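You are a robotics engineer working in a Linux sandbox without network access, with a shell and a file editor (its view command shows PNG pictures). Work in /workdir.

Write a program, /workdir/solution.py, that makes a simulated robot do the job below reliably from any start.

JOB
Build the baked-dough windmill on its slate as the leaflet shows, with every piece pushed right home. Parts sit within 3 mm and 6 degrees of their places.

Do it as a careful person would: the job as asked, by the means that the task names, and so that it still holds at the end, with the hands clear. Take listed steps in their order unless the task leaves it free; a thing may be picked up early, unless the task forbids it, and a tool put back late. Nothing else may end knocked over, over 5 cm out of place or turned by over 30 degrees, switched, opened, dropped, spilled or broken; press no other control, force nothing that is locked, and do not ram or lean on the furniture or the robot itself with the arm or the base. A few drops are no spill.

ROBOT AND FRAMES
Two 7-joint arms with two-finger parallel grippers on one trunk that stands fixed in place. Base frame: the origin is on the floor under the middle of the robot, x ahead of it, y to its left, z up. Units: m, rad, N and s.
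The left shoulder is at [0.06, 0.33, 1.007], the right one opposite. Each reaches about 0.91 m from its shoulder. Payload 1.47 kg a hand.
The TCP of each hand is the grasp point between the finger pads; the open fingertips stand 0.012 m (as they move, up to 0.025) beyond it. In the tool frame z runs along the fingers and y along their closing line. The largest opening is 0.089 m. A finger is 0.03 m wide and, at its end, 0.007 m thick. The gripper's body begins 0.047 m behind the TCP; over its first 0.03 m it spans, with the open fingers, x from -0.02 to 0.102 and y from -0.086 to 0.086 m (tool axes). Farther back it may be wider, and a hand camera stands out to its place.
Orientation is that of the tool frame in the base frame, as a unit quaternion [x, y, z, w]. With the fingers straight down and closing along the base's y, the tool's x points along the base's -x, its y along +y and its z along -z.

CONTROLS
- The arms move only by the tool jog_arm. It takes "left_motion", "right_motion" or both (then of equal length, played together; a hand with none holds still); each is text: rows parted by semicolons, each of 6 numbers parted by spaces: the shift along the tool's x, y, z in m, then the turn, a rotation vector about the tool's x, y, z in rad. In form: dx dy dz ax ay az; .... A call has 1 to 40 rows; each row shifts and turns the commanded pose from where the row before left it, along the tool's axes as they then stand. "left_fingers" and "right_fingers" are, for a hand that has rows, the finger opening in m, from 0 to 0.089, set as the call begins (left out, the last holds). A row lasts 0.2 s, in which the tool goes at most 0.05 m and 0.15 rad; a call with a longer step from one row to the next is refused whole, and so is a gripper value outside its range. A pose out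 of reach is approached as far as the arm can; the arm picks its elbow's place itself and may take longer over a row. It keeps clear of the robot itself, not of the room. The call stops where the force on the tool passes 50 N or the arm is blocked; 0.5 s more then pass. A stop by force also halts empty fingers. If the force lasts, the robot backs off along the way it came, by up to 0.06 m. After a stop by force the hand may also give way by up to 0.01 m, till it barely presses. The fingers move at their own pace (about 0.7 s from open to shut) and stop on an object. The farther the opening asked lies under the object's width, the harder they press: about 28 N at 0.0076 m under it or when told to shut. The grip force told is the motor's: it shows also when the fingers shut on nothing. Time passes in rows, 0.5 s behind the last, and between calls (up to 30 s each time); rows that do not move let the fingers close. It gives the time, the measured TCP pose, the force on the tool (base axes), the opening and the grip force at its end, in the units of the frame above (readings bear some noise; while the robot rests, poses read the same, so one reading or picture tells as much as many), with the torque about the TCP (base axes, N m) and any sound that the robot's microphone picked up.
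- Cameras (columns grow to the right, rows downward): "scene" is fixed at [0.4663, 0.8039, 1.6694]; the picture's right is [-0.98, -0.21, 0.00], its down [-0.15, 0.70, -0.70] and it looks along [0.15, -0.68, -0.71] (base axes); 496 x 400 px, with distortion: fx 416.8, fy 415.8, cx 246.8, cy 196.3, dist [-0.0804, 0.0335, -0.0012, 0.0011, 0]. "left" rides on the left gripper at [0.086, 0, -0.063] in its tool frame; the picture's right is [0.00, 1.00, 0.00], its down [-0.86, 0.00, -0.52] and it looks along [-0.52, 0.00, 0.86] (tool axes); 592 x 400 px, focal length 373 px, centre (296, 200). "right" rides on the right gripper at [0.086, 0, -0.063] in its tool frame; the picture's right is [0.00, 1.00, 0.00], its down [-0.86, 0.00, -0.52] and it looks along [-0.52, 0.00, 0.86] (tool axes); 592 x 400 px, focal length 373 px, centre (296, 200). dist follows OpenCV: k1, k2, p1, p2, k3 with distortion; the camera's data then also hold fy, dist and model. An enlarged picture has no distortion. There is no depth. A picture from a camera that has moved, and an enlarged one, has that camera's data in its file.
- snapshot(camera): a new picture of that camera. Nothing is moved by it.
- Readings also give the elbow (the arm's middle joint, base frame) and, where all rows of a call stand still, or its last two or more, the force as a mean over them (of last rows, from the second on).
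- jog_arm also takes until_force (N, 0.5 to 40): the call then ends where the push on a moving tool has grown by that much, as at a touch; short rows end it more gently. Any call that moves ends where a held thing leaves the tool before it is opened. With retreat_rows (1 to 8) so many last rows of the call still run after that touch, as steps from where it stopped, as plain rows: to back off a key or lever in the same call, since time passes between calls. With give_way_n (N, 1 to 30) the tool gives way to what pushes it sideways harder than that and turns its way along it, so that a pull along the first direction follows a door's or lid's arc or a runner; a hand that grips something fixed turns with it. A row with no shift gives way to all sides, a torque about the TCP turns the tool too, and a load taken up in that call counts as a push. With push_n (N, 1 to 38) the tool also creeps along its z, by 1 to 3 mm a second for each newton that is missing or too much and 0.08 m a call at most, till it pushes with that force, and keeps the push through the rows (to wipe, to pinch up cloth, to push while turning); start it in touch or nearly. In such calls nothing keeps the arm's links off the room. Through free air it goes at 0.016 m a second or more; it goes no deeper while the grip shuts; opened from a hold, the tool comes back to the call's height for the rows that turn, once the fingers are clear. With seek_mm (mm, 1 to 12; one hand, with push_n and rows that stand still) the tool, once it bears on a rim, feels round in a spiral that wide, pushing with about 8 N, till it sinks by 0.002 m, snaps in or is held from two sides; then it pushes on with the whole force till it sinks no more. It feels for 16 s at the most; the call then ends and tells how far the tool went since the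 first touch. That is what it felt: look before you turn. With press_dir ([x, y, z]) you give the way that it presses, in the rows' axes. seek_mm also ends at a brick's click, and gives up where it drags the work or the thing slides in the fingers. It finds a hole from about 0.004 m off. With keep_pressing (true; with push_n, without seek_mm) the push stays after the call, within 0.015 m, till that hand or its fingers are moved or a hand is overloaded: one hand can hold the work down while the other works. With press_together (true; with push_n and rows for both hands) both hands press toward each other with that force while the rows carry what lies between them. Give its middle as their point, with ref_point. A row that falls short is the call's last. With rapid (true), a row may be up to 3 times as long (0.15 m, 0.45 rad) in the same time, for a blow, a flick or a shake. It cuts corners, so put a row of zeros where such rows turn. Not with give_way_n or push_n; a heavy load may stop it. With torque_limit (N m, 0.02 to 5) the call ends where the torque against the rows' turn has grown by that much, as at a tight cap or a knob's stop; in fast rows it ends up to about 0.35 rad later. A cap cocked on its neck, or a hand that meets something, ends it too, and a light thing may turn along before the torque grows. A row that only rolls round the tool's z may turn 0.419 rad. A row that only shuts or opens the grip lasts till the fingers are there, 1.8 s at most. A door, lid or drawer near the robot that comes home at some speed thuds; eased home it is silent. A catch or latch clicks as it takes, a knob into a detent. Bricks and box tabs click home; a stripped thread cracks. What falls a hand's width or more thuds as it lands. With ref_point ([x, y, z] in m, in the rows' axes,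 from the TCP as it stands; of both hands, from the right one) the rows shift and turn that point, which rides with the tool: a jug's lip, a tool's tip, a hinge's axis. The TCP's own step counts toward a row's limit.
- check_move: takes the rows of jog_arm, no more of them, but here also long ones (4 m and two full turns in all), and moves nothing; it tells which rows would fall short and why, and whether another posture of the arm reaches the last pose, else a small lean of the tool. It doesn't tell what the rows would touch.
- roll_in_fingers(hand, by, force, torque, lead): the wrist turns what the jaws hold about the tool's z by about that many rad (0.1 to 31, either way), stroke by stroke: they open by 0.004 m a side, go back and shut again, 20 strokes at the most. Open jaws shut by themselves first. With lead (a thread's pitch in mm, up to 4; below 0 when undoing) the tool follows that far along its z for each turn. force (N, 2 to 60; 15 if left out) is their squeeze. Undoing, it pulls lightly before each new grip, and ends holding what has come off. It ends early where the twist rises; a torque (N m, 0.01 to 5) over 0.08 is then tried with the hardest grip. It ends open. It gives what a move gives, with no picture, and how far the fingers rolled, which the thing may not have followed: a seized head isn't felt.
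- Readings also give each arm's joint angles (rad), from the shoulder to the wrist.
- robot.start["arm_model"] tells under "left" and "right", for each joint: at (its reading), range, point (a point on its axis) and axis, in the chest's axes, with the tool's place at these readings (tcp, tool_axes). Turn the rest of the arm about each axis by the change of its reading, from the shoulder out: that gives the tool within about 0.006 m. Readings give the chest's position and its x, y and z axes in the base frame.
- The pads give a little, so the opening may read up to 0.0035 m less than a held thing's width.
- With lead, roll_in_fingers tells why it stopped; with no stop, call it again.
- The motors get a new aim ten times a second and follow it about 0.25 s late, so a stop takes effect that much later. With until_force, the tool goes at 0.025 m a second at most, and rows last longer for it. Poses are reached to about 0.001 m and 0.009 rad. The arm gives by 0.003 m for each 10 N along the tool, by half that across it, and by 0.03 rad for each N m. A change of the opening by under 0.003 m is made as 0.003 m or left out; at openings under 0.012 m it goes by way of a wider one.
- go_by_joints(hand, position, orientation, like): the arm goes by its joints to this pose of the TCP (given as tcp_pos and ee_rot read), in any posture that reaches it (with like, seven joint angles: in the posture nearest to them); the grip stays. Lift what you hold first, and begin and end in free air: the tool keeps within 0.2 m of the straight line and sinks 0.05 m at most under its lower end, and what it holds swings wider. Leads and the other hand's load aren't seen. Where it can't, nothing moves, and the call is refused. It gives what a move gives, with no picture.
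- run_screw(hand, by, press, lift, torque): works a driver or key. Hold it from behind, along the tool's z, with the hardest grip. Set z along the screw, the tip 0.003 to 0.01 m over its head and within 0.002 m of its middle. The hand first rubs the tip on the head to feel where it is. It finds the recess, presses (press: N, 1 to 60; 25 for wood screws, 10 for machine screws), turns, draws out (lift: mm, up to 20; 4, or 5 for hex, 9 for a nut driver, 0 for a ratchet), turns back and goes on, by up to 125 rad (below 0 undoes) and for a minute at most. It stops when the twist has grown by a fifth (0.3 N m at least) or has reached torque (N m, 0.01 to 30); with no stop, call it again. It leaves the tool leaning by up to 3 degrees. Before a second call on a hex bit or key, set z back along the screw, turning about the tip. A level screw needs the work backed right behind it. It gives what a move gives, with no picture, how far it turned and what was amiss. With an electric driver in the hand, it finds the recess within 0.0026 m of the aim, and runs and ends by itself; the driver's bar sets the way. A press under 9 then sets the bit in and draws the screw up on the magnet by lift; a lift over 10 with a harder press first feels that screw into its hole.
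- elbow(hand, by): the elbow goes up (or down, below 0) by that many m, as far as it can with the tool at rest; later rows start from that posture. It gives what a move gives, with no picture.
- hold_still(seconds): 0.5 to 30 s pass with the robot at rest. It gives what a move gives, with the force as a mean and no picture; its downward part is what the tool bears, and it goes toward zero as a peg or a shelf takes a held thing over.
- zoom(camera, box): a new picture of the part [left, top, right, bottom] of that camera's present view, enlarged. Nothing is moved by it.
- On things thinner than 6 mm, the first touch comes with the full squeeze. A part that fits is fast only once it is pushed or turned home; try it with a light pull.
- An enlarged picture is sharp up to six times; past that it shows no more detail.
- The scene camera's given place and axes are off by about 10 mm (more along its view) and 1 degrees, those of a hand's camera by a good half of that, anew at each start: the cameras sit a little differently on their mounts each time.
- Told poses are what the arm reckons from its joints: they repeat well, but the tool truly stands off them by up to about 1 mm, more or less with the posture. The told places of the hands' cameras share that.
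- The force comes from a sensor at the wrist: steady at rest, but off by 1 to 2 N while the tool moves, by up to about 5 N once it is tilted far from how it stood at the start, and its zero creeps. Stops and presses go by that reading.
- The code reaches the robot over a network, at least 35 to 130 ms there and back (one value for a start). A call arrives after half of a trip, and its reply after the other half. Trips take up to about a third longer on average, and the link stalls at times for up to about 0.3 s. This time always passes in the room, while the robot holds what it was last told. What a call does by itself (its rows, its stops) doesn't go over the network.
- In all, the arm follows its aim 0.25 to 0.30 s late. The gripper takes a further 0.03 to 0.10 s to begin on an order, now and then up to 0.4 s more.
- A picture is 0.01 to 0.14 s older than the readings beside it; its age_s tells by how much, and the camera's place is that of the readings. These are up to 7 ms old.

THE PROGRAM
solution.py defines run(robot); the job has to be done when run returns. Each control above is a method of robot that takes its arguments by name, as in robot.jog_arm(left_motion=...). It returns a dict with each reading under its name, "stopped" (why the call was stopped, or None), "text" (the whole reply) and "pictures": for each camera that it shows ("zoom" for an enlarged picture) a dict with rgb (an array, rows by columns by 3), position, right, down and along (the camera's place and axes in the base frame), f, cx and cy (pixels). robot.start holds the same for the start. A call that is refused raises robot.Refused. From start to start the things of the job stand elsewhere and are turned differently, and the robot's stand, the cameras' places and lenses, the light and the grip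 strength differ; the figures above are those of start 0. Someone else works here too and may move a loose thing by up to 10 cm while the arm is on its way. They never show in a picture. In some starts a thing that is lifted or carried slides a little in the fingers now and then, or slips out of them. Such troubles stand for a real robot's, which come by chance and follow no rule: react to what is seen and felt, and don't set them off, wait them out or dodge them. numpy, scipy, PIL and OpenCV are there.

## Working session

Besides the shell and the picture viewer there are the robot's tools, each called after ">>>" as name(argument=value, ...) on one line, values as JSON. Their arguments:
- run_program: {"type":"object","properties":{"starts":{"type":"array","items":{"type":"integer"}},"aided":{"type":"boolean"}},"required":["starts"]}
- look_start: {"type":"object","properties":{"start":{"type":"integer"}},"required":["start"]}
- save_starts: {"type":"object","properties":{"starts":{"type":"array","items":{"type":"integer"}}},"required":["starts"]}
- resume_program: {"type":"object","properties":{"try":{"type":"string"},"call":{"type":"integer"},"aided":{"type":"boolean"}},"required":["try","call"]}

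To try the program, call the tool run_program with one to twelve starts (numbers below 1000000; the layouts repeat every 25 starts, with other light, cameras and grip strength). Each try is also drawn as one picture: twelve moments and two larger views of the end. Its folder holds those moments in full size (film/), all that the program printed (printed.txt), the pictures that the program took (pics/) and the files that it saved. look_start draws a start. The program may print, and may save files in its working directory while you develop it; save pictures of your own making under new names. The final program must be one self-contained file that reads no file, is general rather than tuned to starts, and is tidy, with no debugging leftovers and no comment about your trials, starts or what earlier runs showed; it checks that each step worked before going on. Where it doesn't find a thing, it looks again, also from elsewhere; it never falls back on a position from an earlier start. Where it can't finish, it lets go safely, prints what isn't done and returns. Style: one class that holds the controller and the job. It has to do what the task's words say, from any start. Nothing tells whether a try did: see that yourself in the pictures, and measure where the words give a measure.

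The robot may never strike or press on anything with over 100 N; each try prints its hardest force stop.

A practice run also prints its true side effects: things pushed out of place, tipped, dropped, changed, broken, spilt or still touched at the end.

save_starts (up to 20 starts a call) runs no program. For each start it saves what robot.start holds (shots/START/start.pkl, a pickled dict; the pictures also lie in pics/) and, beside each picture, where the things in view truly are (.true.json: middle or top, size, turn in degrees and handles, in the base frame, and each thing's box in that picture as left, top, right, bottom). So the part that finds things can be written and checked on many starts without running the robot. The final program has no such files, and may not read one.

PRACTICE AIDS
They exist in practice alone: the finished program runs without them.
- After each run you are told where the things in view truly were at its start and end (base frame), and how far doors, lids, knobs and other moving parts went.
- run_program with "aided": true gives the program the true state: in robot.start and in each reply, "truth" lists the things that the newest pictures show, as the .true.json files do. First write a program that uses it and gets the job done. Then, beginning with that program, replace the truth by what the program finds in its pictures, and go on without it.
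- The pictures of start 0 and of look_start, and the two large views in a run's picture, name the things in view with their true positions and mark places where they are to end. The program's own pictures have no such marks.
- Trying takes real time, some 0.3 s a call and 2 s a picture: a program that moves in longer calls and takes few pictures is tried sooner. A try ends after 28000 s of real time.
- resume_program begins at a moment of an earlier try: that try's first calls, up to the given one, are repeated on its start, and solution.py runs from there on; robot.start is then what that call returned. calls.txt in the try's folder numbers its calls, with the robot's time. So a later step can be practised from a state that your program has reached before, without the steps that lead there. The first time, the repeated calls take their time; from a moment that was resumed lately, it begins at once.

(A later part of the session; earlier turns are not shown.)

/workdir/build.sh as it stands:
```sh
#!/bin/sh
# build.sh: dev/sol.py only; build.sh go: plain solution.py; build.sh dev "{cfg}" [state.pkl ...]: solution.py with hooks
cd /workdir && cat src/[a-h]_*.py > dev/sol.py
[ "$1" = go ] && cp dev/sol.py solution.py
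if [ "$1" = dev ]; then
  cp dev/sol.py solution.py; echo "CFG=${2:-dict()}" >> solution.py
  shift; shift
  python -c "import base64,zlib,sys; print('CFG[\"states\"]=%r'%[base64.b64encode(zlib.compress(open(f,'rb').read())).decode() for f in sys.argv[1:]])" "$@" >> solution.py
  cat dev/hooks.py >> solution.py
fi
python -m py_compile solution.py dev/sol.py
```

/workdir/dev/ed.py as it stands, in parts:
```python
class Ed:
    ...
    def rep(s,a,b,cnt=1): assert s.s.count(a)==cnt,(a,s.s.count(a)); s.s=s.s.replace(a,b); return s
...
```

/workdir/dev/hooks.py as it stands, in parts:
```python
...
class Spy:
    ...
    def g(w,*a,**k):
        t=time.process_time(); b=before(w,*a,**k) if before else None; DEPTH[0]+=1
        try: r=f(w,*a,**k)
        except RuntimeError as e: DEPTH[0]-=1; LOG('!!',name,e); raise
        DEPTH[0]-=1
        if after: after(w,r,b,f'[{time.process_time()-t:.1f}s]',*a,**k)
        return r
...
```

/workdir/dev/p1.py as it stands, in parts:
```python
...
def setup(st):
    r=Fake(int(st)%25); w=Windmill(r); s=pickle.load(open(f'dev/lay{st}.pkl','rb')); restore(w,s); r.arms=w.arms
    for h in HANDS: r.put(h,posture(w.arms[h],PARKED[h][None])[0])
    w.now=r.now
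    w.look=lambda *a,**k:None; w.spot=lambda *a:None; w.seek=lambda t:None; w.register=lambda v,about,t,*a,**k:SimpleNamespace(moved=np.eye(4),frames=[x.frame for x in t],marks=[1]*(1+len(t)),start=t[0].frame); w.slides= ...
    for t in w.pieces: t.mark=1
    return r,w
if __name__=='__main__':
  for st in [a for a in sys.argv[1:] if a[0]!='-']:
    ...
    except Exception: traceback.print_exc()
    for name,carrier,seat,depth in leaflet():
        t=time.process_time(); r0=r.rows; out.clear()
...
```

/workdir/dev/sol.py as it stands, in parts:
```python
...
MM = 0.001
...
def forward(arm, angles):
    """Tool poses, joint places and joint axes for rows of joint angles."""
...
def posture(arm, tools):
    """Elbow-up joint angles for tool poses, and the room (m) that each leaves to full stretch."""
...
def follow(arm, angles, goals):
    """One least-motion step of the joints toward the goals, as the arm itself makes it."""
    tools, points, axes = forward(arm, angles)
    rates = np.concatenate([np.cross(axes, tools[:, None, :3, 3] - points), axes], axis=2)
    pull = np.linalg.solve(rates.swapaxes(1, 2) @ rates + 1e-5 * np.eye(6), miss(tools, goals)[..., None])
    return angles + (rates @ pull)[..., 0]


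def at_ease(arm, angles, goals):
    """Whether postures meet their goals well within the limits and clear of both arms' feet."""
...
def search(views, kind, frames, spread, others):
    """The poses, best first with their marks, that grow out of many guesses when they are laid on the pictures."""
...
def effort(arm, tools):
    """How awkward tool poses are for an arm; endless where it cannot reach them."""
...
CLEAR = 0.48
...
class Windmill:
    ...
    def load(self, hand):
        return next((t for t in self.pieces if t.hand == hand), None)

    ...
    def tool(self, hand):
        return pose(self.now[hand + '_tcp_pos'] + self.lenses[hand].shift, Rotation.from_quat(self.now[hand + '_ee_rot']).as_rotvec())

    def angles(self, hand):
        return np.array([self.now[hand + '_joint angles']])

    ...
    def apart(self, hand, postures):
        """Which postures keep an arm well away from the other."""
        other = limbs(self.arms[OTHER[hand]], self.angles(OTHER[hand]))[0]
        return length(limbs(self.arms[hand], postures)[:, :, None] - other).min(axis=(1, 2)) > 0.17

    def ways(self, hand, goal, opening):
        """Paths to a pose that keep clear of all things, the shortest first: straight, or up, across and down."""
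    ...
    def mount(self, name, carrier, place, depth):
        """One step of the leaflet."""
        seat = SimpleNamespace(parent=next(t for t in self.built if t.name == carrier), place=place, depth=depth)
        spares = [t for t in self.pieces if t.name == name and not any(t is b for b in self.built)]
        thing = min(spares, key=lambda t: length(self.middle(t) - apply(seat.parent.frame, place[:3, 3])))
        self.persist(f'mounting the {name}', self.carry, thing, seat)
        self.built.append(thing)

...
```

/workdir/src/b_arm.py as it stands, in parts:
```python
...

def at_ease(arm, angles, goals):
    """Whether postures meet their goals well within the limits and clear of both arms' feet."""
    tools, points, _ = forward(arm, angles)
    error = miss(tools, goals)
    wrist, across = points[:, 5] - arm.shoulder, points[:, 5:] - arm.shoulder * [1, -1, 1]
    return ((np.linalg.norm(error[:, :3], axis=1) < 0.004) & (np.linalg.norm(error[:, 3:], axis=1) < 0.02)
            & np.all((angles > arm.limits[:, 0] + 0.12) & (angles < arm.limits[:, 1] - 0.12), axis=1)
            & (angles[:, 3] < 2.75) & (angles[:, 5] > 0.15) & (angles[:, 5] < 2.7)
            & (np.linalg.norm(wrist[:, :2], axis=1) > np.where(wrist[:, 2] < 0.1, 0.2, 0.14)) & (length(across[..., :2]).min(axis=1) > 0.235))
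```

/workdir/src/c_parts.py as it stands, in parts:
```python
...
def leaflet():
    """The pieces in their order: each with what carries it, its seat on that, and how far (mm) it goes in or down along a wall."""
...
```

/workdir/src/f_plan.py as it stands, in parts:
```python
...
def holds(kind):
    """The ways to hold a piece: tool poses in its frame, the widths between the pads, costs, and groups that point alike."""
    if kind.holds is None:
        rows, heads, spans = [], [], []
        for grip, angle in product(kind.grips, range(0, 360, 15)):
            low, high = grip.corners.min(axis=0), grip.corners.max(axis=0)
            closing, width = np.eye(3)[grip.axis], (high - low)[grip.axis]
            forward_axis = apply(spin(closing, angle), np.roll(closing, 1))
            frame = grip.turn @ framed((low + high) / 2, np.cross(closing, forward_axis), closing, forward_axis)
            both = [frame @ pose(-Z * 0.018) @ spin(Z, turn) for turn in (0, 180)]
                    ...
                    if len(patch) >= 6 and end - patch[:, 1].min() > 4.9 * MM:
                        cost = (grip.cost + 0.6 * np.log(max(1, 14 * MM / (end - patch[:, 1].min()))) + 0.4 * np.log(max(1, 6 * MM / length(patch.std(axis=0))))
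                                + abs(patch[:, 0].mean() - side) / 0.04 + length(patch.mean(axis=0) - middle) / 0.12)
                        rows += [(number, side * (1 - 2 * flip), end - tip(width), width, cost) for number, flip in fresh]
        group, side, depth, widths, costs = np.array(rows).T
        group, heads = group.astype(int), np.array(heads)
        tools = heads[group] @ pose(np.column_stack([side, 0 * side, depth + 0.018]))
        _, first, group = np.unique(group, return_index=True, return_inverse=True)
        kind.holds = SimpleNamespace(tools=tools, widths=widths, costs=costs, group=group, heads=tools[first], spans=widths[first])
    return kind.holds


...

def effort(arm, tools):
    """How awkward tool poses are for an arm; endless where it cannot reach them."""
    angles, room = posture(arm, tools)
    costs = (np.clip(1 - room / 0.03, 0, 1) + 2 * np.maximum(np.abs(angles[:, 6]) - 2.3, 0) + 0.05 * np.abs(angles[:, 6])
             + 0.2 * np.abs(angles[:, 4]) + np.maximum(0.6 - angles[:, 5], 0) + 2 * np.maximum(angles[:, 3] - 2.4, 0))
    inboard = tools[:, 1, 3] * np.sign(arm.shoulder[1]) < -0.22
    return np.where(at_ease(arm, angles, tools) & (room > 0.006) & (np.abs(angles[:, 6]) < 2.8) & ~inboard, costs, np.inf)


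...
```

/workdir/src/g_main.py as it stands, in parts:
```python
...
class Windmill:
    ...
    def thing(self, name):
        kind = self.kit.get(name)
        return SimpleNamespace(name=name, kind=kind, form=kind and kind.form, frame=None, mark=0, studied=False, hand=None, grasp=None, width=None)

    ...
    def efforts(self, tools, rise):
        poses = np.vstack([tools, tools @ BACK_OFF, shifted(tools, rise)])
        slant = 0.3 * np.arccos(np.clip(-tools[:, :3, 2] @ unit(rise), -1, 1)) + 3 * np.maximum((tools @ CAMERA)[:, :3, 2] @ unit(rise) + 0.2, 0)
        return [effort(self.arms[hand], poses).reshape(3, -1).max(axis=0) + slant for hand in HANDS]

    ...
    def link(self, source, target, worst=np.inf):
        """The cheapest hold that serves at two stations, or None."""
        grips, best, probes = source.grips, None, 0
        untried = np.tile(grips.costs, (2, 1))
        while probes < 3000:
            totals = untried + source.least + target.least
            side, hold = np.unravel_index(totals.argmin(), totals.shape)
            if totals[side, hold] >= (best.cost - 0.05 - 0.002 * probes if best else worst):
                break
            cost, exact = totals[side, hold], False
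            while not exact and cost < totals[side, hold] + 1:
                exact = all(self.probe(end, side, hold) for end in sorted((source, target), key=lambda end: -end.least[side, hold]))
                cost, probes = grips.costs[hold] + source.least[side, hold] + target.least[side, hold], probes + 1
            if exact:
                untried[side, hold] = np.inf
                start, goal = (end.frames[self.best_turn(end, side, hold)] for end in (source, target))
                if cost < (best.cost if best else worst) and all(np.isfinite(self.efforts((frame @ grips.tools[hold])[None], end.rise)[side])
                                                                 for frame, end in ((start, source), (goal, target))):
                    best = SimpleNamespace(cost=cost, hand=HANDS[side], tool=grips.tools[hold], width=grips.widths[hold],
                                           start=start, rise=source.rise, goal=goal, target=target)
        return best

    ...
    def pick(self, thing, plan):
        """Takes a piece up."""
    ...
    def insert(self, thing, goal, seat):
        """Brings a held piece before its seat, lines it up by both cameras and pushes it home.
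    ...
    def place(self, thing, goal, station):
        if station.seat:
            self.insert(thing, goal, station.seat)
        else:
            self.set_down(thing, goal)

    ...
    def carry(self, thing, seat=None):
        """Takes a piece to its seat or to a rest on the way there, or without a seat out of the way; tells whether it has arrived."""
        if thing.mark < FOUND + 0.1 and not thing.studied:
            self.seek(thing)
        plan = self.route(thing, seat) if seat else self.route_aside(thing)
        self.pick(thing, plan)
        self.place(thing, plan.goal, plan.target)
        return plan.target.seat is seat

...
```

```bash
cd /workdir && cat dev/fake.py
```

```text
# kinematic fake robot + perception stubs for planner tests
import sys,pickle,time,json; sys.path.insert(0,'dev')
from sol import *
np.set_printoptions(precision=2,suppress=True,linewidth=200)
class Fake:
    class Refused(Exception): pass
    def __init__(s,st):
        s.start=pickle.load(open(f'shots/{st}/start.pkl','rb')); s.now=dict(s.start); s.arms={h:arm_model(s.start,h) for h in HANDS}; s.rows=0
    def put(s,h,q):
        T=forward(s.arms[h],q)[0][0]; s.now=dict(s.now); s.now.update({h+'_tcp_pos':T[:3,3].tolist(),h+'_ee_rot':Rotation.from_matrix(T[:3,:3]).as_quat().tolist(),h+'_joint angles':q[0].tolist(),'stopped':None}); return s.now
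    def go_by_joints(s,hand,position,orientation,like): s.rows+=15; return s.put(hand,np.array([like]))
    def jog_arm(s,**k):
        h='left' if 'left_motion' in k else 'right'; q=np.array([s.now[h+'_joint angles']]); T=forward(s.arms[h],q)[0][0]
        for r in k[h+'_motion'].split(';'):
            r=np.array(r.split(),float); assert length(r[:3])<=.05 and length(r[3:])<=.15,r; T=T@pose(r[:3],r[3:]); s.rows+=1
            for _ in range(2): q=follow(s.arms[h],q,T[None])
        s.rows+=2.5; s.put(h,q)
        if h+'_fingers' in k:
            o=k[h+'_fingers']; d=s.now[h+'_opening']-o; s.now[h+'_finger_force']=7 if 0.0035<d<0.0055 else 0; s.now[h+'_opening']=o+(.0026 if s.now[h+'_finger_force'] else 0)
        return s.now
    def hold_still(s,seconds): s.rows+=5; return s.now
    def snapshot(s,camera): return {'pictures':{camera:s.start['pictures'][camera]}}
    def zoom(s,camera,box): return {'pictures':{'zoom':s.start['pictures'][camera]}}
```

```bash
cd /workdir && sed -i 's/7 if 0.0035<d<0.0055 else 0/7 if 0.003<d<0.006 else 0/' dev/fake.py && (python dev/p1.py 100 103 105 106 107 110 > /tmp/a.txt 2>&1 & python dev/p1.py 111 113 114 117 120 123 > /tmp/b.txt 2>&1; wait); cat /tmp/a.txt /tmp/b.txt | python -c "
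import sys,re
for l in sys.stdin:
    if l.startswith('====='): print(l.strip())
    elif ';' in l: print('   ',[re.sub(r' \[[\d.]+\]','',x) for x in l.split('; ') if 'FAIL' in x or 'EYE' in x or 'doorstep' in x or re.search(r' [5-9]\.\d w',x)])
    elif 'Error' in l: print(l)
"
```

```text
===== 100 [ 0.8 -0.1  0.8]
    ['doorstep: l-REST 2.5 w36 | r 2.7 w36 ']
===== 103 [0.8 0.  0.8]
    ['doorstep: l 3.5 w36 ']
===== 105 [ 0.7 -0.   0.8]
    ['doorstep: l-REST 2.9 w36 | r 1.8 w36 ']
===== 106 [0.7 0.  0.8]
    ['doorstep: r-REST 4.2 w36 | r 5.7 w36 ']
===== 107 [0.7 0.1 0.8]
    ['doorstep: l-REST 1.4 w36 | r-REST 3.2 w36 | l 1.8 w36 cpu 7']
===== 110 [0.7 0.1 0.8]
    ['doorstep: l-REST 1.4 w36 | l-REST 3.3 w36 | l 1.8 w36 cpu 7']
===== 111 [0.7 0.1 0.8]
    ['doorstep: l-REST 2.9 w36 | r 5.7 w36 ']
===== 113 [ 0.7 -0.   0.8]
    ['doorstep: l 3.6 w36 ']
===== 114 [0.8 0.  0.8]
    ['doorstep: r 4.5 w36 ']
===== 117 [ 0.7 -0.1  0.8]
    ['doorstep: l-REST 0.7 w36 | l 5.5 w36 ']
===== 120 [0.6 0.1 0.8]
    ['doorstep: l-REST 0.9 w20 | r-REST 2.0 w20 | FAILED Trying again: there is no way for the right hand. cpu 7']
===== 123 [0.7 0.  0.8]
    ['doorstep: l-REST 2.7 w20 | l-REST 1.6 w20 | l 1.8 w36 cpu 7']
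```

```bash
cd /workdir && cat > dev/u5.py <<'E'
from p1 import *
import p1
r,w=setup(sys.argv[1]); tr=w.travel
def travel(h,g,o=None):
    try: tr(h,g,o)
    except RuntimeError:
        arm=w.arms[h]; q=posture(arm,g[None])[0]; print('FAIL',h,g[:3,3],g[:3,2],'q',q,'effort',effort(arm,g[None]),'apart',w.apart(h,q),'load',w.load(h) is not None, 'from',w.tool(h)[:3,3],w.tool(h)[:3,2])
        print('points',forward(arm,q)[1][0][3:])
        n=0
        for path in islice(w.ways(h,g,o),8):
            a=w.angles(h); rows=[]
            for goal in path: a=follow(arm,follow(arm,a,goal[None]),goal[None]); rows.append(a[0])
            rows=np.array(rows); ok=at_ease(arm,rows,path); print(len(path),np.flatnonzero(~ok),np.flatnonzero(~w.apart(h,rows)),rows[~ok][:1],forward(arm,rows[~ok][:1])[1][:,5:] if (~ok).any() else '')
        raise
w.travel=travel
for name,carrier,seat,depth in leaflet()[:7]: w.mount(name,carrier,seat,depth*MM)
E
python dev/u5.py 120 2>&1 | head -30 | cut -c1-220
```

```text
(no output)
```

```bash
cd /workdir && python - <<'E'
s=open('dev/p1.py').read(); u=open('dev/u5.py').read()
body=u[u.index('def travel'):u.index('w.travel=travel')]
s=s.replace("    return r,w\n","    tr=w.travel\n"+''.join('    '+l+'\n' for l in body.splitlines())+"    w.travel=travel\n    return r,w\n")
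s=s.replace("for name,carrier,seat,depth in leaflet():","for name,carrier,seat,depth in leaflet()[:7 if '-7' in sys.argv else 99]:")
open('dev/p1.py','w').write(s)
E
python dev/p1.py 120 -v | tail -32| cut -c1-250
```

```text
===== 120 [0.6 0.1 0.8]
two-windo: l 0.3 w8 [ 0. -0. -1.]>[-0. -0. -1.][0.2] 
door wall: l 0.6 w8 [-0.  0. -1.]>[-0. -0. -1.][0.1] 
one-windo: l 0.3 w8 [-0. -0. -1.]>[-0. -0. -1.][0.2] 
one-windo: l 0.3 w8 [-0.  0. -1.]>[-0. -0. -1.][0.0] 
flour sac: l 1.2 w30 [-0.  0. -1.]>[-0. -0. -1.][1.2] 
flour sac: l 1.8 w30 [-0.2  0.1 -1. ]>[ 0.1  0.2 -1. ][1.3] 
doorstep: l-REST 0.9 w20 [-0.4  0.1 -0.9]>[-0.3  0.2 -0.9][3.5] | r-REST 2.1 w20 [ 0.3 -0.2 -0.9]>[-0.4  0.6 -0.7][3.4] | l 1.9 w36 [ 0.  0. -1.]>[-0. -0. -1.][0.2] cpu 10
wheat she: l 0.6 w40 [ 0. -0. -1.]>[-0. -0. -1.][0.1] 
picket fe: l 0.2 w8 [ 0. -0. -1.]>[-0. -0. -1.][0.2] 
picket fe: l 0.4 w8 [ 0.  0. -1.]>[-0. -0. -1.][0.1] 
gallery d: l 0.5 w36 [-0. -0. -1.]>[-0. -0. -1.][0.1] 
large sto: r 1.1 w30 [-0.   0.3 -1. ]>[ 0.3 -0.  -1. ][0.1] 
medium st: r 1.4 w25 [-0.  -0.3 -1. ]>[ 0.3 -0.  -1. ][0.1] 
small sto: l 0.6 w22 [-0. -0. -1.]>[-0. -0. -1.][0.1] 
roof: l 0.5 w56 [-0. -0. -1.]>[-0. -0. -1.][0.1] 
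finial: l 1.0 w17 [-0. -0. -1.]>[-0. -0. -1.][0.3] 
axle: l 3.1 w18 [ 0. -0. -1.]>[ 0. -1.  0.][0.8] 
dark sail: l 3.1 w32 [-0.  -0.3 -1. ]>[ 1.   0.3 -0. ][0.8] 
light sai: r 3.5 w32 [-0.1  0.2 -1. ]>[ 1.  -0.1 -0.2][1.2] 
hub cap: r 3.1 w26 [-0.  0. -1.]>[ 1.  0. -0.][5.9] cpu 7
rss 279
```

```bash
cd /workdir && python dev/p1.py 111 113 114 117 120 2>&1 | grep -A14 "FAIL " | cut -c1-250 | tail -30
```

```text
two-windo: l 0.3 w8 [0.0] ; door wall: l 0.6 w8 [0.0] ; one-windo: l 0.3 w8 [0.0] ; one-windo: l 0.3 w8 [0.0] ; flour sac: l 1.2 w30 [1.2] ; flour sac: l 1.8 w30 [1.4] ; FAIL right [0.4 0.2 0.9] [ 0.5 -0.3 -0.8] q [[ 1.2  0.6  0.   1.7 -0.7  1.2  2.1
points [[ 0.1 -0.1  1.2]
 [ 0.2  0.2  1.1]
 [ 0.2  0.2  1.1]
 [ 0.3  0.2  1. ]]
doorstep: l-REST 0.9 w20 [3.2] | r-REST 2.0 w20 [2.8] | FAILED Trying again: there is no way for the right hand. cpu 8; wheat she: l 0.6 w40 [0.1] ; picket fe: l 0.2 w8 [0.1] ; picket fe: l 0.4 w8 [0.1] ; gallery d: l 0.5 w36 [0.0] ; large sto: r 1.1
```

```bash
cd /workdir && python - <<'E'
import sys; sys.path.insert(0,'dev')
from ed import Ed
with Ed('src/b_arm.py') as e:
    e.rep('def at_ease(arm, angles, goals):','def at_ease(arm, angles, goals, spare=0.0):')
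    e.rep("min(axis=1) > 0.235))","min(axis=1) > 0.235 + spare))")
with Ed('src/f_plan.py') as e:
    e.rep('def effort(arm, tools):','def effort(arm, tools, spare=0.0):')
    e.rep('at_ease(arm, angles, tools) &','at_ease(arm, angles, tools, spare) &')
    e.rep("costs=costs, group=group","costs=np.tile(costs, (2, 1)), group=group")
    e.rep("costs, and groups that point alike","costs for each hand, and groups that point alike")
with Ed('src/g_main.py') as e:
    e.rep("effort(self.arms[hand], poses).reshape","effort(self.arms[hand], poses, 0.03).reshape")
    e.rep("untried = np.tile(grips.costs, (2, 1))","untried = grips.costs.copy()")
    e.rep("grips.costs[hold] + source","grips.costs[side, hold] + source")
    e.rep("width=grips.widths[hold],\n","width=grips.widths[hold],\n                                           kin=(side, grips.group == grips.group[hold]),\n")
    e.rep('''out of the way; tells whether it has arrived."""''','''out of the way; tells whether it has arrived.

        A hold with which that goes wrong costs more from then on.
        """''')
    e.rep('''        self.pick(thing, plan)
        self.place(thing, plan.goal, plan.target)
''','''        thing.kind.holds.costs[plan.kin] += 1
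        self.pick(thing, plan)
        self.place(thing, plan.goal, plan.target)
        thing.kind.holds.costs[plan.kin] -= 1
''')
E
./build.sh; grep -n "kin=" -B2 -A2 src/g_main.py; (python dev/p1.py 100 103 105 106 107 110 > /tmp/a.txt 2>&1 & python dev/p1.py 111 113 114 117 120 123 > /tmp/b.txt 2>&1; wait); cat > dev/psum.py <<'E'
import sys,re
for l in sys.stdin:
    if l.startswith('====='): print(l.strip()[6:10],end='')
    elif ';' in l: print('   ',[re.sub(r' \[[\d.]+\]','',x) for x in l.split('; ') if 'FAIL' in x or 'EYE' in x or 'doorstep' in x or re.search(r' [5-9]\.\d w',x)])
    elif 'Error' in l: print(l)
E
cat /tmp/a.txt /tmp/b.txt | python dev/psum.py
```

```text
553-                                                                 for frame, end in ((start, source), (goal, target))):
554-                    best = SimpleNamespace(cost=cost, hand=HANDS[side], tool=grips.tools[hold], width=grips.widths[hold],
555:                                           kin=(side, grips.group == grips.group[hold]),
556-                                           start=start, rise=source.rise, goal=goal, target=target)
557-        return best
100     ['doorstep: l-REST 2.5 w36 | r 2.7 w36 ']
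103     ['doorstep: l 3.5 w36 ']
105     ['doorstep: l-REST 2.9 w36 | r 1.8 w36 ']
106     ['doorstep: r-REST 4.2 w36 | r 5.7 w36 ']
107     ['doorstep: l-REST 1.4 w36 | r-REST 3.8 w36 | l 1.8 w36 cpu 8']
110     ['doorstep: l-REST 1.4 w36 | r 5.7 w36 ']
111     ['doorstep: l-REST 2.9 w36 | r 5.7 w36 ']
113     ['doorstep: l 3.6 w36 ']
114     ['doorstep: r 4.5 w36 ']
117     ['doorstep: l-REST 0.7 w36 | l 5.5 w36 ']
120     ['doorstep: l-REST 1.0 w20 | l-REST 1.9 w20 | r 2.1 w36 cpu 8']
123     ['doorstep: l-REST 2.7 w20 | l-REST 1.6 w20 | l 1.8 w36 cpu 7']
```

```bash
cd /workdir
./build.sh dev "dict(tries=5,optional=('doorstep','flour sack','wheat sheaf','picket fence','finial'))" && rm -rf src_024 && cp -r src src_024 && python -c "import ast;ast.parse(open('solution.py').read())" && df -h /workdir | tail -1
```

```text
/dev/vda        252G  3.7G   78G   5% /
```

>>> run_program(starts=[125,126,128,130,131,135,136,138], aided=true)

```text
start 125: the program ran to its end; ended at 1622 s after 724 calls; force stops 0; side effects: none; picture: runs/024_start125/film.png
truly, at the start (base frame, m): windmill base middle [0.76, -0.08, 0.763], turned -90.0 degrees; door wall middle [0.572, 0.265, 0.787], turned -90.0 degrees; two-window wall middle [0.624, 0.265, 0.787], turned -90.0 degrees; one-window wall middle [0.676, 0.265, 0.787], turned -90.0 degrees; picket fence middle [0.624, 0.155, 0.778], turned -90.0 degrees; little flour sack middle [0.582, 0.057, 0.773], turned -37.0 degrees; one-window wall middle [0.728, 0.265, 0.787], turned -90.0 degrees; picket fence middle [0.676, 0.155, 0.778], turned -90.0 degrees; little flour sack middle [0.633, -0.028, 0.773], turned 170.0 degrees; doorstep middle [0.521, 0.366, 0.75], turned -7.0 degrees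; wheat sheaf middle [0.728, 0.128, 0.792], turned -90.0 degrees; gallery deck middle [0.7, -0.3, 0.765], turned -90.0 degrees; large tower storey middle [0.72, -0.435, 0.772], turned -90.0 degrees; medium tower storey middle [0.605, -0.445, 0.772], turned -90.0 degrees; small tower storey middle [0.575, -0.352, 0.772], turned -90.0 degrees; dark windmill roof middle [0.575, -0.239, 0.776], turned 0.0 degrees
truly, at the end (base frame, m): windmill base middle [0.76, -0.08, 0.763], turned -90.0 degrees; door wall middle [0.749, -0.08, 0.795], turned 90.0 degrees; picket fence middle [0.691, -0.152, 0.786], turned -90.0 degrees; one-window wall middle [0.785, -0.043, 0.795], turned 1.0 degrees; picket fence middle [0.69, -0.008, 0.786], turned 90.0 degrees; little flour sack middle [0.819, -0.169, 0.785], turned -163.0 degrees; doorstep middle [0.733, -0.08, 0.776], turned -91.0 degrees; wheat sheaf middle [0.79, 0.011, 0.8], turned -85.0 degrees; gallery deck middle [0.787, -0.079, 0.831], turned -90.0 degrees; large tower storey middle [0.787, -0.079, 0.854], turned -90.0 degrees; medium tower storey middle [0.788, -0.078, 0.884], turned -180.0 degrees; small tower storey middle [0.788, -0.078, 0.914], turned -180.0 degrees; dark windmill roof middle [0.815, -0.078, 0.948], turned -90.0 degrees; finial middle [0.789, -0.078, 0.976], turned -53.0 degrees; square axle middle [0.755, -0.078, 0.944], turned -89.0 degrees; dark sail cross-arm middle [0.744, -0.079, 0.944], turned 91.0 degrees
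Trying again: the door wall slipped out.
Trying again: the one-window wall slipped out.
Trying again: the dark sail slipped out.

start 126: the program ran to its end; ended at 1564 s after 686 calls; force stops 0; side effects: none; picture: runs/024_start126/film.png
truly, at the start (base frame, m): windmill base middle [0.61, 0.02, 0.763], turned -90.0 degrees; door wall middle [0.422, 0.365, 0.787], turned -90.0 degrees; two-window wall middle [0.474, 0.365, 0.787], turned -90.0 degrees; one-window wall middle [0.526, 0.365, 0.787], turned -90.0 degrees; picket fence middle [0.474, 0.255, 0.778], turned -90.0 degrees; little flour sack middle [0.479, 0.139, 0.773], turned -146.0 degrees; one-window wall middle [0.578, 0.365, 0.787], turned -90.0 degrees; picket fence middle [0.526, 0.255, 0.778], turned -90.0 degrees; little flour sack middle [0.455, 0.069, 0.773], turned 118.0 degrees; doorstep middle [0.39, 0.434, 0.763], turned -173.0 degrees; wheat sheaf middle [0.578, 0.228, 0.792], turned -90.0 degrees; gallery deck middle [0.55, -0.2, 0.765], turned -90.0 degrees; large tower storey middle [0.542, -0.336, 0.772], turned 89.0 degrees; medium tower storey middle [0.425, -0.345, 0.772], turned -120.0 degrees; small tower storey middle [0.425, -0.252, 0.772], turned -90.0 degrees; dark windmill roof middle [0.443, -0.155, 0.776], turned -177.0 degrees
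truly, at the end (base frame, m): windmill base middle [0.61, 0.02, 0.763], turned -90.0 degrees; picket fence middle [0.54, -0.052, 0.786], turned -90.0 degrees; picket fence middle [0.541, 0.092, 0.786], turned -90.0 degrees; wheat sheaf middle [0.641, 0.11, 0.8], turned -98.0 degrees; gallery deck middle [0.636, 0.021, 0.831], turned -90.0 degrees; large tower storey middle [0.636, 0.021, 0.854], turned 90.0 degrees; medium tower storey middle [0.637, 0.02, 0.884], turned 180.0 degrees; small tower storey middle [0.637, 0.02, 0.914], turned 180.0 degrees; dark windmill roof middle [0.664, 0.019, 0.948], turned -90.0 degrees; finial middle [0.638, 0.019, 0.976], turned 128.0 degrees; square axle middle [0.604, 0.019, 0.944], turned -180.0 degrees; dark sail cross-arm middle [0.593, 0.019, 0.944], turned -90.0 degrees; pale sail cross-arm middle [0.583, 0.019, 0.944], turned -180.0 degrees; hub ring middle [0.573, 0.019, 0.943], turned 90.0 degrees; slotted drying block middle [0.5, 0.31, 0.759], turned -90.0 degrees
Trying again: the flour sack is not between the fingers.
Trying again: the dark sail does not sit right.

start 128: the program ran to its end; ended at 1536 s after 663 calls; force stops 0; side effects: none; picture: runs/024_start128/film.png
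truly, at the start (base frame, m): windmill base middle [0.76, 0.02, 0.763], turned -90.0 degrees; door wall middle [0.572, 0.365, 0.787], turned -90.0 degrees; two-window wall middle [0.624, 0.365, 0.787], turned -90.0 degrees; one-window wall middle [0.676, 0.365, 0.787], turned -90.0 degrees; picket fence middle [0.624, 0.255, 0.778], turned -90.0 degrees; little flour sack middle [0.555, 0.172, 0.773], turned -116.0 degrees; one-window wall middle [0.728, 0.365, 0.787], turned -90.0 degrees; picket fence middle [0.676, 0.255, 0.778], turned -90.0 degrees; little flour sack middle [0.631, 0.069, 0.773], turned -18.0 degrees; doorstep middle [0.57, 0.255, 0.768], turned -90.0 degrees; wheat sheaf middle [0.728, 0.228, 0.792], turned -90.0 degrees; gallery deck middle [0.7, -0.2, 0.765], turned -90.0 degrees; large tower storey middle [0.72, -0.335, 0.772], turned -90.0 degrees; medium tower storey middle [0.59, -0.338, 0.772], turned -16.0 degrees; small tower storey middle [0.575, -0.252, 0.772], turned -90.0 degrees; dark windmill roof middle [0.575, -0.139, 0.776], turned 0.0 degrees
truly, at the end (base frame, m): windmill base middle [0.76, 0.02, 0.763], turned -90.0 degrees; door wall middle [0.749, 0.02, 0.795], turned -90.0 degrees; two-window wall middle [0.821, 0.02, 0.795], turned 90.0 degrees; one-window wall middle [0.785, -0.016, 0.795], turned 1.0 degrees; picket fence middle [0.69, -0.051, 0.786], turned 90.0 degrees; little flour sack middle [0.759, -0.07, 0.785], turned -118.0 degrees; picket fence middle [0.69, 0.092, 0.786], turned -90.0 degrees; little flour sack middle [0.818, -0.069, 0.785], turned 69.0 degrees; doorstep middle [0.733, 0.02, 0.776], turned -90.0 degrees; wheat sheaf middle [0.79, 0.11, 0.8], turned -91.0 degrees; gallery deck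 middle [0.785, 0.021, 0.831], turned 180.0 degrees; large tower storey middle [0.785, 0.021, 0.854], turned 180.0 degrees; medium tower storey middle [0.786, 0.021, 0.884], turned -90.0 degrees; small tower storey middle [0.786, 0.021, 0.914], turned -180.0 degrees; dark windmill roof middle [0.813, 0.021, 0.948], turned -90.0 degrees; finial middle [0.786, 0.021, 0.976], turned 158.0 degrees
Trying again: the axle does not sit right.

start 130: the program ran to its end; ended at 1655 s after 698 calls; force stops 0; side effects: none; picture: runs/024_start130/film.png
truly, at the start (base frame, m): windmill base middle [0.66, -0.03, 0.763], turned -90.0 degrees; door wall middle [0.472, 0.315, 0.787], turned -90.0 degrees; two-window wall middle [0.524, 0.315, 0.787], turned -90.0 degrees; one-window wall middle [0.576, 0.315, 0.787], turned -90.0 degrees; picket fence middle [0.524, 0.205, 0.778], turned -90.0 degrees; little flour sack middle [0.505, 0.122, 0.773], turned -57.0 degrees; one-window wall middle [0.628, 0.315, 0.787], turned -90.0 degrees; picket fence middle [0.576, 0.205, 0.778], turned -90.0 degrees; little flour sack middle [0.52, 0.014, 0.773], turned -78.0 degrees; doorstep middle [0.437, 0.426, 0.75], turned -7.0 degrees; wheat sheaf middle [0.628, 0.178, 0.792], turned -90.0 degrees; gallery deck middle [0.612, -0.275, 0.765], turned -91.0 degrees; large tower storey middle [0.566, -0.413, 0.772], turned 111.0 degrees; medium tower storey middle [0.453, -0.389, 0.772], turned -96.0 degrees; small tower storey middle [0.46, -0.293, 0.772], turned 20.0 degrees; dark windmill roof middle [0.462, -0.188, 0.776], turned 175.0 degrees
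truly, at the end (base frame, m): windmill base middle [0.66, -0.03, 0.763], turned -90.0 degrees; door wall middle [0.649, -0.029, 0.795], turned 90.0 degrees; two-window wall middle [0.721, -0.03, 0.795], turned 90.0 degrees; one-window wall middle [0.686, -0.066, 0.795], turned 0.0 degrees; picket fence middle [0.59, -0.101, 0.786], turned -90.0 degrees; little flour sack middle [0.659, -0.12, 0.785], turned -80.0 degrees; one-window wall middle [0.685, 0.007, 0.795], turned -180.0 degrees; picket fence middle [0.59, 0.042, 0.786], turned -90.0 degrees; doorstep middle [0.633, -0.03, 0.776], turned -90.0 degrees; wheat sheaf middle [0.691, 0.06, 0.8], turned -63.0 degrees; gallery deck middle [0.686, -0.029, 0.831], turned -180.0 degrees; large tower storey middle [0.686, -0.029, 0.854], turned 1.0 degrees; medium tower storey middle [0.687, -0.029, 0.884], turned -179.0 degrees; small tower storey middle [0.688, -0.03, 0.914], turned -89.0 degrees; dark windmill roof middle [0.714, -0.03, 0.948], turned -90.0 degrees; finial middle [0.688, -0.03, 0.976], turned -57.0 degrees
Trying again: the one-window wall slipped out.
Trying again: the picket fence slipped out.
Trying again: the small storey slipped out.
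Trying again: the dark sail is not between the fingers.
Trying again: the dark sail is not between the fingers.

start 131: the program ran to its end; ended at 1516 s after 688 calls; force stops 0; side effects: none; picture: runs/024_start131/film.png
truly, at the start (base frame, m): windmill base middle [0.66, 0.02, 0.763], turned -90.0 degrees; door wall middle [0.472, 0.365, 0.787], turned -90.0 degrees; two-window wall middle [0.524, 0.365, 0.787], turned -90.0 degrees; one-window wall middle [0.576, 0.365, 0.787], turned -90.0 degrees; picket fence middle [0.524, 0.255, 0.778], turned -90.0 degrees; little flour sack middle [0.44, 0.086, 0.773], turned -76.0 degrees; one-window wall middle [0.628, 0.365, 0.787], turned -90.0 degrees; picket fence middle [0.576, 0.255, 0.778], turned -90.0 degrees; little flour sack middle [0.521, 0.078, 0.773], turned -49.0 degrees; doorstep middle [0.418, 0.202, 0.75], turned -92.0 degrees; wheat sheaf middle [0.635, 0.188, 0.788], turned -33.0 degrees; gallery deck middle [0.606, -0.217, 0.765], turned -5.0 degrees; large tower storey middle [0.62, -0.335, 0.772], turned -90.0 degrees; medium tower storey middle [0.445, -0.338, 0.772], turned 61.0 degrees; small tower storey middle [0.475, -0.252, 0.772], turned -90.0 degrees; dark windmill roof middle [0.475, -0.139, 0.776], turned 0.0 degrees
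truly, at the end (base frame, m): windmill base middle [0.66, 0.02, 0.763], turned -90.0 degrees; door wall middle [0.649, 0.021, 0.795], turned 90.0 degrees; two-window wall middle [0.721, 0.02, 0.795], turned -91.0 degrees; one-window wall middle [0.685, -0.016, 0.795], turned 180.0 degrees; picket fence middle [0.591, -0.052, 0.786], turned 90.0 degrees; little flour sack middle [0.659, -0.069, 0.785], turned -77.0 degrees; picket fence middle [0.59, 0.092, 0.786], turned -90.0 degrees; little flour sack middle [0.719, -0.069, 0.785], turned -19.0 degrees; doorstep middle [0.633, 0.02, 0.776], turned -90.0 degrees; wheat sheaf middle [0.69, 0.111, 0.8], turned -35.0 degrees; gallery deck middle [0.684, 0.02, 0.831], turned -90.0 degrees; large tower storey middle [0.684, 0.02, 0.854], turned -180.0 degrees; medium tower storey middle [0.684, 0.02, 0.884], turned -180.0 degrees; small tower storey middle [0.685, 0.019, 0.914], turned 0.0 degrees; dark windmill roof middle [0.711, 0.019, 0.948], turned -90.0 degrees; finial middle [0.685, 0.018, 0.976], turned 178.0 degrees
Trying again: the picket fence slipped out.
Trying again: the roof slipped out.
Trying again: the roof slipped out.
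Trying again: the roof slipped out.

start 135: the program ran to its end; ended at 1380 s after 624 calls; force stops 0; side effects: none; picture: runs/024_start135/film.png
truly, at the start (base frame, m): windmill base middle [0.71, 0.07, 0.763], turned -90.0 degrees; door wall middle [0.522, 0.415, 0.787], turned -90.0 degrees; two-window wall middle [0.574, 0.415, 0.787], turned -90.0 degrees; one-window wall middle [0.626, 0.415, 0.787], turned -90.0 degrees; picket fence middle [0.574, 0.305, 0.778], turned -90.0 degrees; little flour sack middle [0.568, 0.172, 0.773], turned -43.0 degrees; one-window wall middle [0.678, 0.415, 0.787], turned -90.0 degrees; picket fence middle [0.626, 0.305, 0.778], turned -90.0 degrees; little flour sack middle [0.508, 0.15, 0.773], turned 167.0 degrees; doorstep middle [0.465, 0.27, 0.75], turned -89.0 degrees; wheat sheaf middle [0.678, 0.278, 0.792], turned -90.0 degrees; gallery deck middle [0.65, -0.15, 0.765], turned -90.0 degrees; large tower storey middle [0.601, -0.308, 0.772], turned -96.0 degrees; medium tower storey middle [0.497, -0.309, 0.772], turned 60.0 degrees; small tower storey middle [0.525, -0.202, 0.772], turned -90.0 degrees; dark windmill roof middle [0.525, -0.089, 0.776], turned 0.0 degrees
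truly, at the end (base frame, m): windmill base middle [0.71, 0.07, 0.763], turned -90.0 degrees; door wall middle [0.699, 0.07, 0.795], turned -89.0 degrees; one-window wall middle [0.736, 0.033, 0.795], turned -180.0 degrees; picket fence middle [0.641, -0.002, 0.786], turned -90.0 degrees; little flour sack middle [0.769, -0.02, 0.785], turned -71.0 degrees; picket fence middle [0.64, 0.142, 0.786], turned -90.0 degrees; little flour sack middle [0.709, -0.02, 0.785], turned -148.0 degrees; doorstep middle [0.683, 0.07, 0.776], turned -90.0 degrees; gallery deck middle [0.735, 0.07, 0.831], turned -90.0 degrees; large tower storey middle [0.735, 0.07, 0.854], turned 0.0 degrees; medium tower storey middle [0.735, 0.071, 0.884], turned -90.0 degrees; small tower storey middle [0.735, 0.071, 0.914], turned 0.0 degrees; dark windmill roof middle [0.761, 0.071, 0.948], turned -90.0 degrees; finial middle [0.735, 0.071, 0.976], turned 154.0 degrees; square axle middle [0.701, 0.071, 0.944], turned -180.0 degrees; dark sail cross-arm middle [0.69, 0.07, 0.944], turned -91.0 degrees
Trying again: the axle is not between the fingers.

start 136: the program ran to its end; ended at 1482 s after 642 calls; force stops 0; side effects: none; picture: runs/024_start136/film.png
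truly, at the start (base frame, m): windmill base middle [0.66, 0.07, 0.763], turned -90.0 degrees; door wall middle [0.472, 0.415, 0.787], turned -90.0 degrees; two-window wall middle [0.524, 0.415, 0.787], turned -90.0 degrees; one-window wall middle [0.576, 0.415, 0.787], turned -90.0 degrees; picket fence middle [0.524, 0.305, 0.778], turned -90.0 degrees; little flour sack middle [0.452, 0.187, 0.773], turned -139.0 degrees; one-window wall middle [0.628, 0.415, 0.787], turned -90.0 degrees; picket fence middle [0.576, 0.305, 0.778], turned -90.0 degrees; little flour sack middle [0.475, 0.136, 0.773], turned -90.0 degrees; doorstep middle [0.417, 0.447, 0.75], turned -86.0 degrees; wheat sheaf middle [0.591, 0.235, 0.788], turned 77.0 degrees; gallery deck middle [0.6, -0.15, 0.765], turned -90.0 degrees; large tower storey middle [0.587, -0.276, 0.772], turned 178.0 degrees; medium tower storey middle [0.505, -0.295, 0.772], turned -90.0 degrees; small tower storey middle [0.475, -0.202, 0.772], turned -90.0 degrees; dark windmill roof middle [0.475, -0.089, 0.776], turned 0.0 degrees
truly, at the end (base frame, m): windmill base middle [0.66, 0.07, 0.763], turned -90.0 degrees; door wall middle [0.649, 0.07, 0.795], turned 90.0 degrees; one-window wall middle [0.686, 0.034, 0.795], turned 0.0 degrees; picket fence middle [0.59, -0.001, 0.786], turned -90.0 degrees; little flour sack middle [0.659, -0.019, 0.785], turned -149.0 degrees; one-window wall middle [0.685, 0.106, 0.795], turned 180.0 degrees; picket fence middle [0.591, 0.142, 0.786], turned -90.0 degrees; doorstep middle [0.633, 0.071, 0.776], turned -90.0 degrees; wheat sheaf middle [0.69, 0.16, 0.8], turned 70.0 degrees; gallery deck middle [0.686, 0.071, 0.831], turned -90.0 degrees; large tower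 storey middle [0.686, 0.071, 0.854], turned 90.0 degrees; medium tower storey middle [0.687, 0.071, 0.884], turned -180.0 degrees; small tower storey middle [0.688, 0.072, 0.914], turned 0.0 degrees; dark windmill roof middle [0.714, 0.072, 0.948], turned -90.0 degrees; finial middle [0.688, 0.072, 0.976], turned -167.0 degrees; square axle middle [0.654, 0.072, 0.944], turned 0.0 degrees
Trying again: the axle does not sit right.

start 138: the program ran to its end; ended at 1328 s after 578 calls; force stops 0; side effects: none; picture: runs/024_start138/film.png
truly, at the start (base frame, m): windmill base middle [0.66, -0.03, 0.763], turned -90.0 degrees; door wall middle [0.472, 0.315, 0.787], turned -90.0 degrees; two-window wall middle [0.524, 0.315, 0.787], turned -90.0 degrees; one-window wall middle [0.576, 0.315, 0.787], turned -90.0 degrees; picket fence middle [0.524, 0.205, 0.778], turned -90.0 degrees; little flour sack middle [0.442, 0.103, 0.773], turned -149.0 degrees; one-window wall middle [0.628, 0.315, 0.787], turned -90.0 degrees; picket fence middle [0.576, 0.205, 0.778], turned -90.0 degrees; little flour sack middle [0.534, 0.008, 0.773], turned -162.0 degrees; doorstep middle [0.467, 0.389, 0.763], turned 126.0 degrees; wheat sheaf middle [0.63, 0.139, 0.788], turned 92.0 degrees; gallery deck middle [0.6, -0.25, 0.765], turned -90.0 degrees; large tower storey middle [0.636, -0.39, 0.772], turned 168.0 degrees; medium tower storey middle [0.538, -0.402, 0.772], turned -96.0 degrees; small tower storey middle [0.475, -0.302, 0.772], turned -90.0 degrees; dark windmill roof middle [0.475, -0.189, 0.776], turned 0.0 degrees
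truly, at the end (base frame, m): windmill base middle [0.66, -0.03, 0.763], turned -90.0 degrees; door wall middle [0.649, -0.03, 0.795], turned 90.0 degrees; one-window wall middle [0.685, -0.066, 0.795], turned 180.0 degrees; picket fence middle [0.59, -0.102, 0.786], turned -90.0 degrees; little flour sack middle [0.658, -0.119, 0.785], turned -153.0 degrees; one-window wall middle [0.686, 0.006, 0.795], turned 0.0 degrees; picket fence middle [0.59, 0.042, 0.786], turned -90.0 degrees; little flour sack middle [0.719, -0.12, 0.785], turned -111.0 degrees; doorstep middle [0.633, -0.03, 0.776], turned -88.0 degrees; wheat sheaf middle [0.691, 0.061, 0.8], turned 87.0 degrees; gallery deck middle [0.685, -0.03, 0.831], turned 180.0 degrees; large tower storey middle [0.685, -0.03, 0.854], turned 90.0 degrees; medium tower storey middle [0.686, -0.029, 0.884], turned 180.0 degrees; small tower storey middle [0.686, -0.029, 0.914], turned -1.0 degrees; dark windmill roof middle [0.712, -0.03, 0.948], turned -90.0 degrees; finial middle [0.686, -0.029, 0.976], turned 142.0 degrees
```

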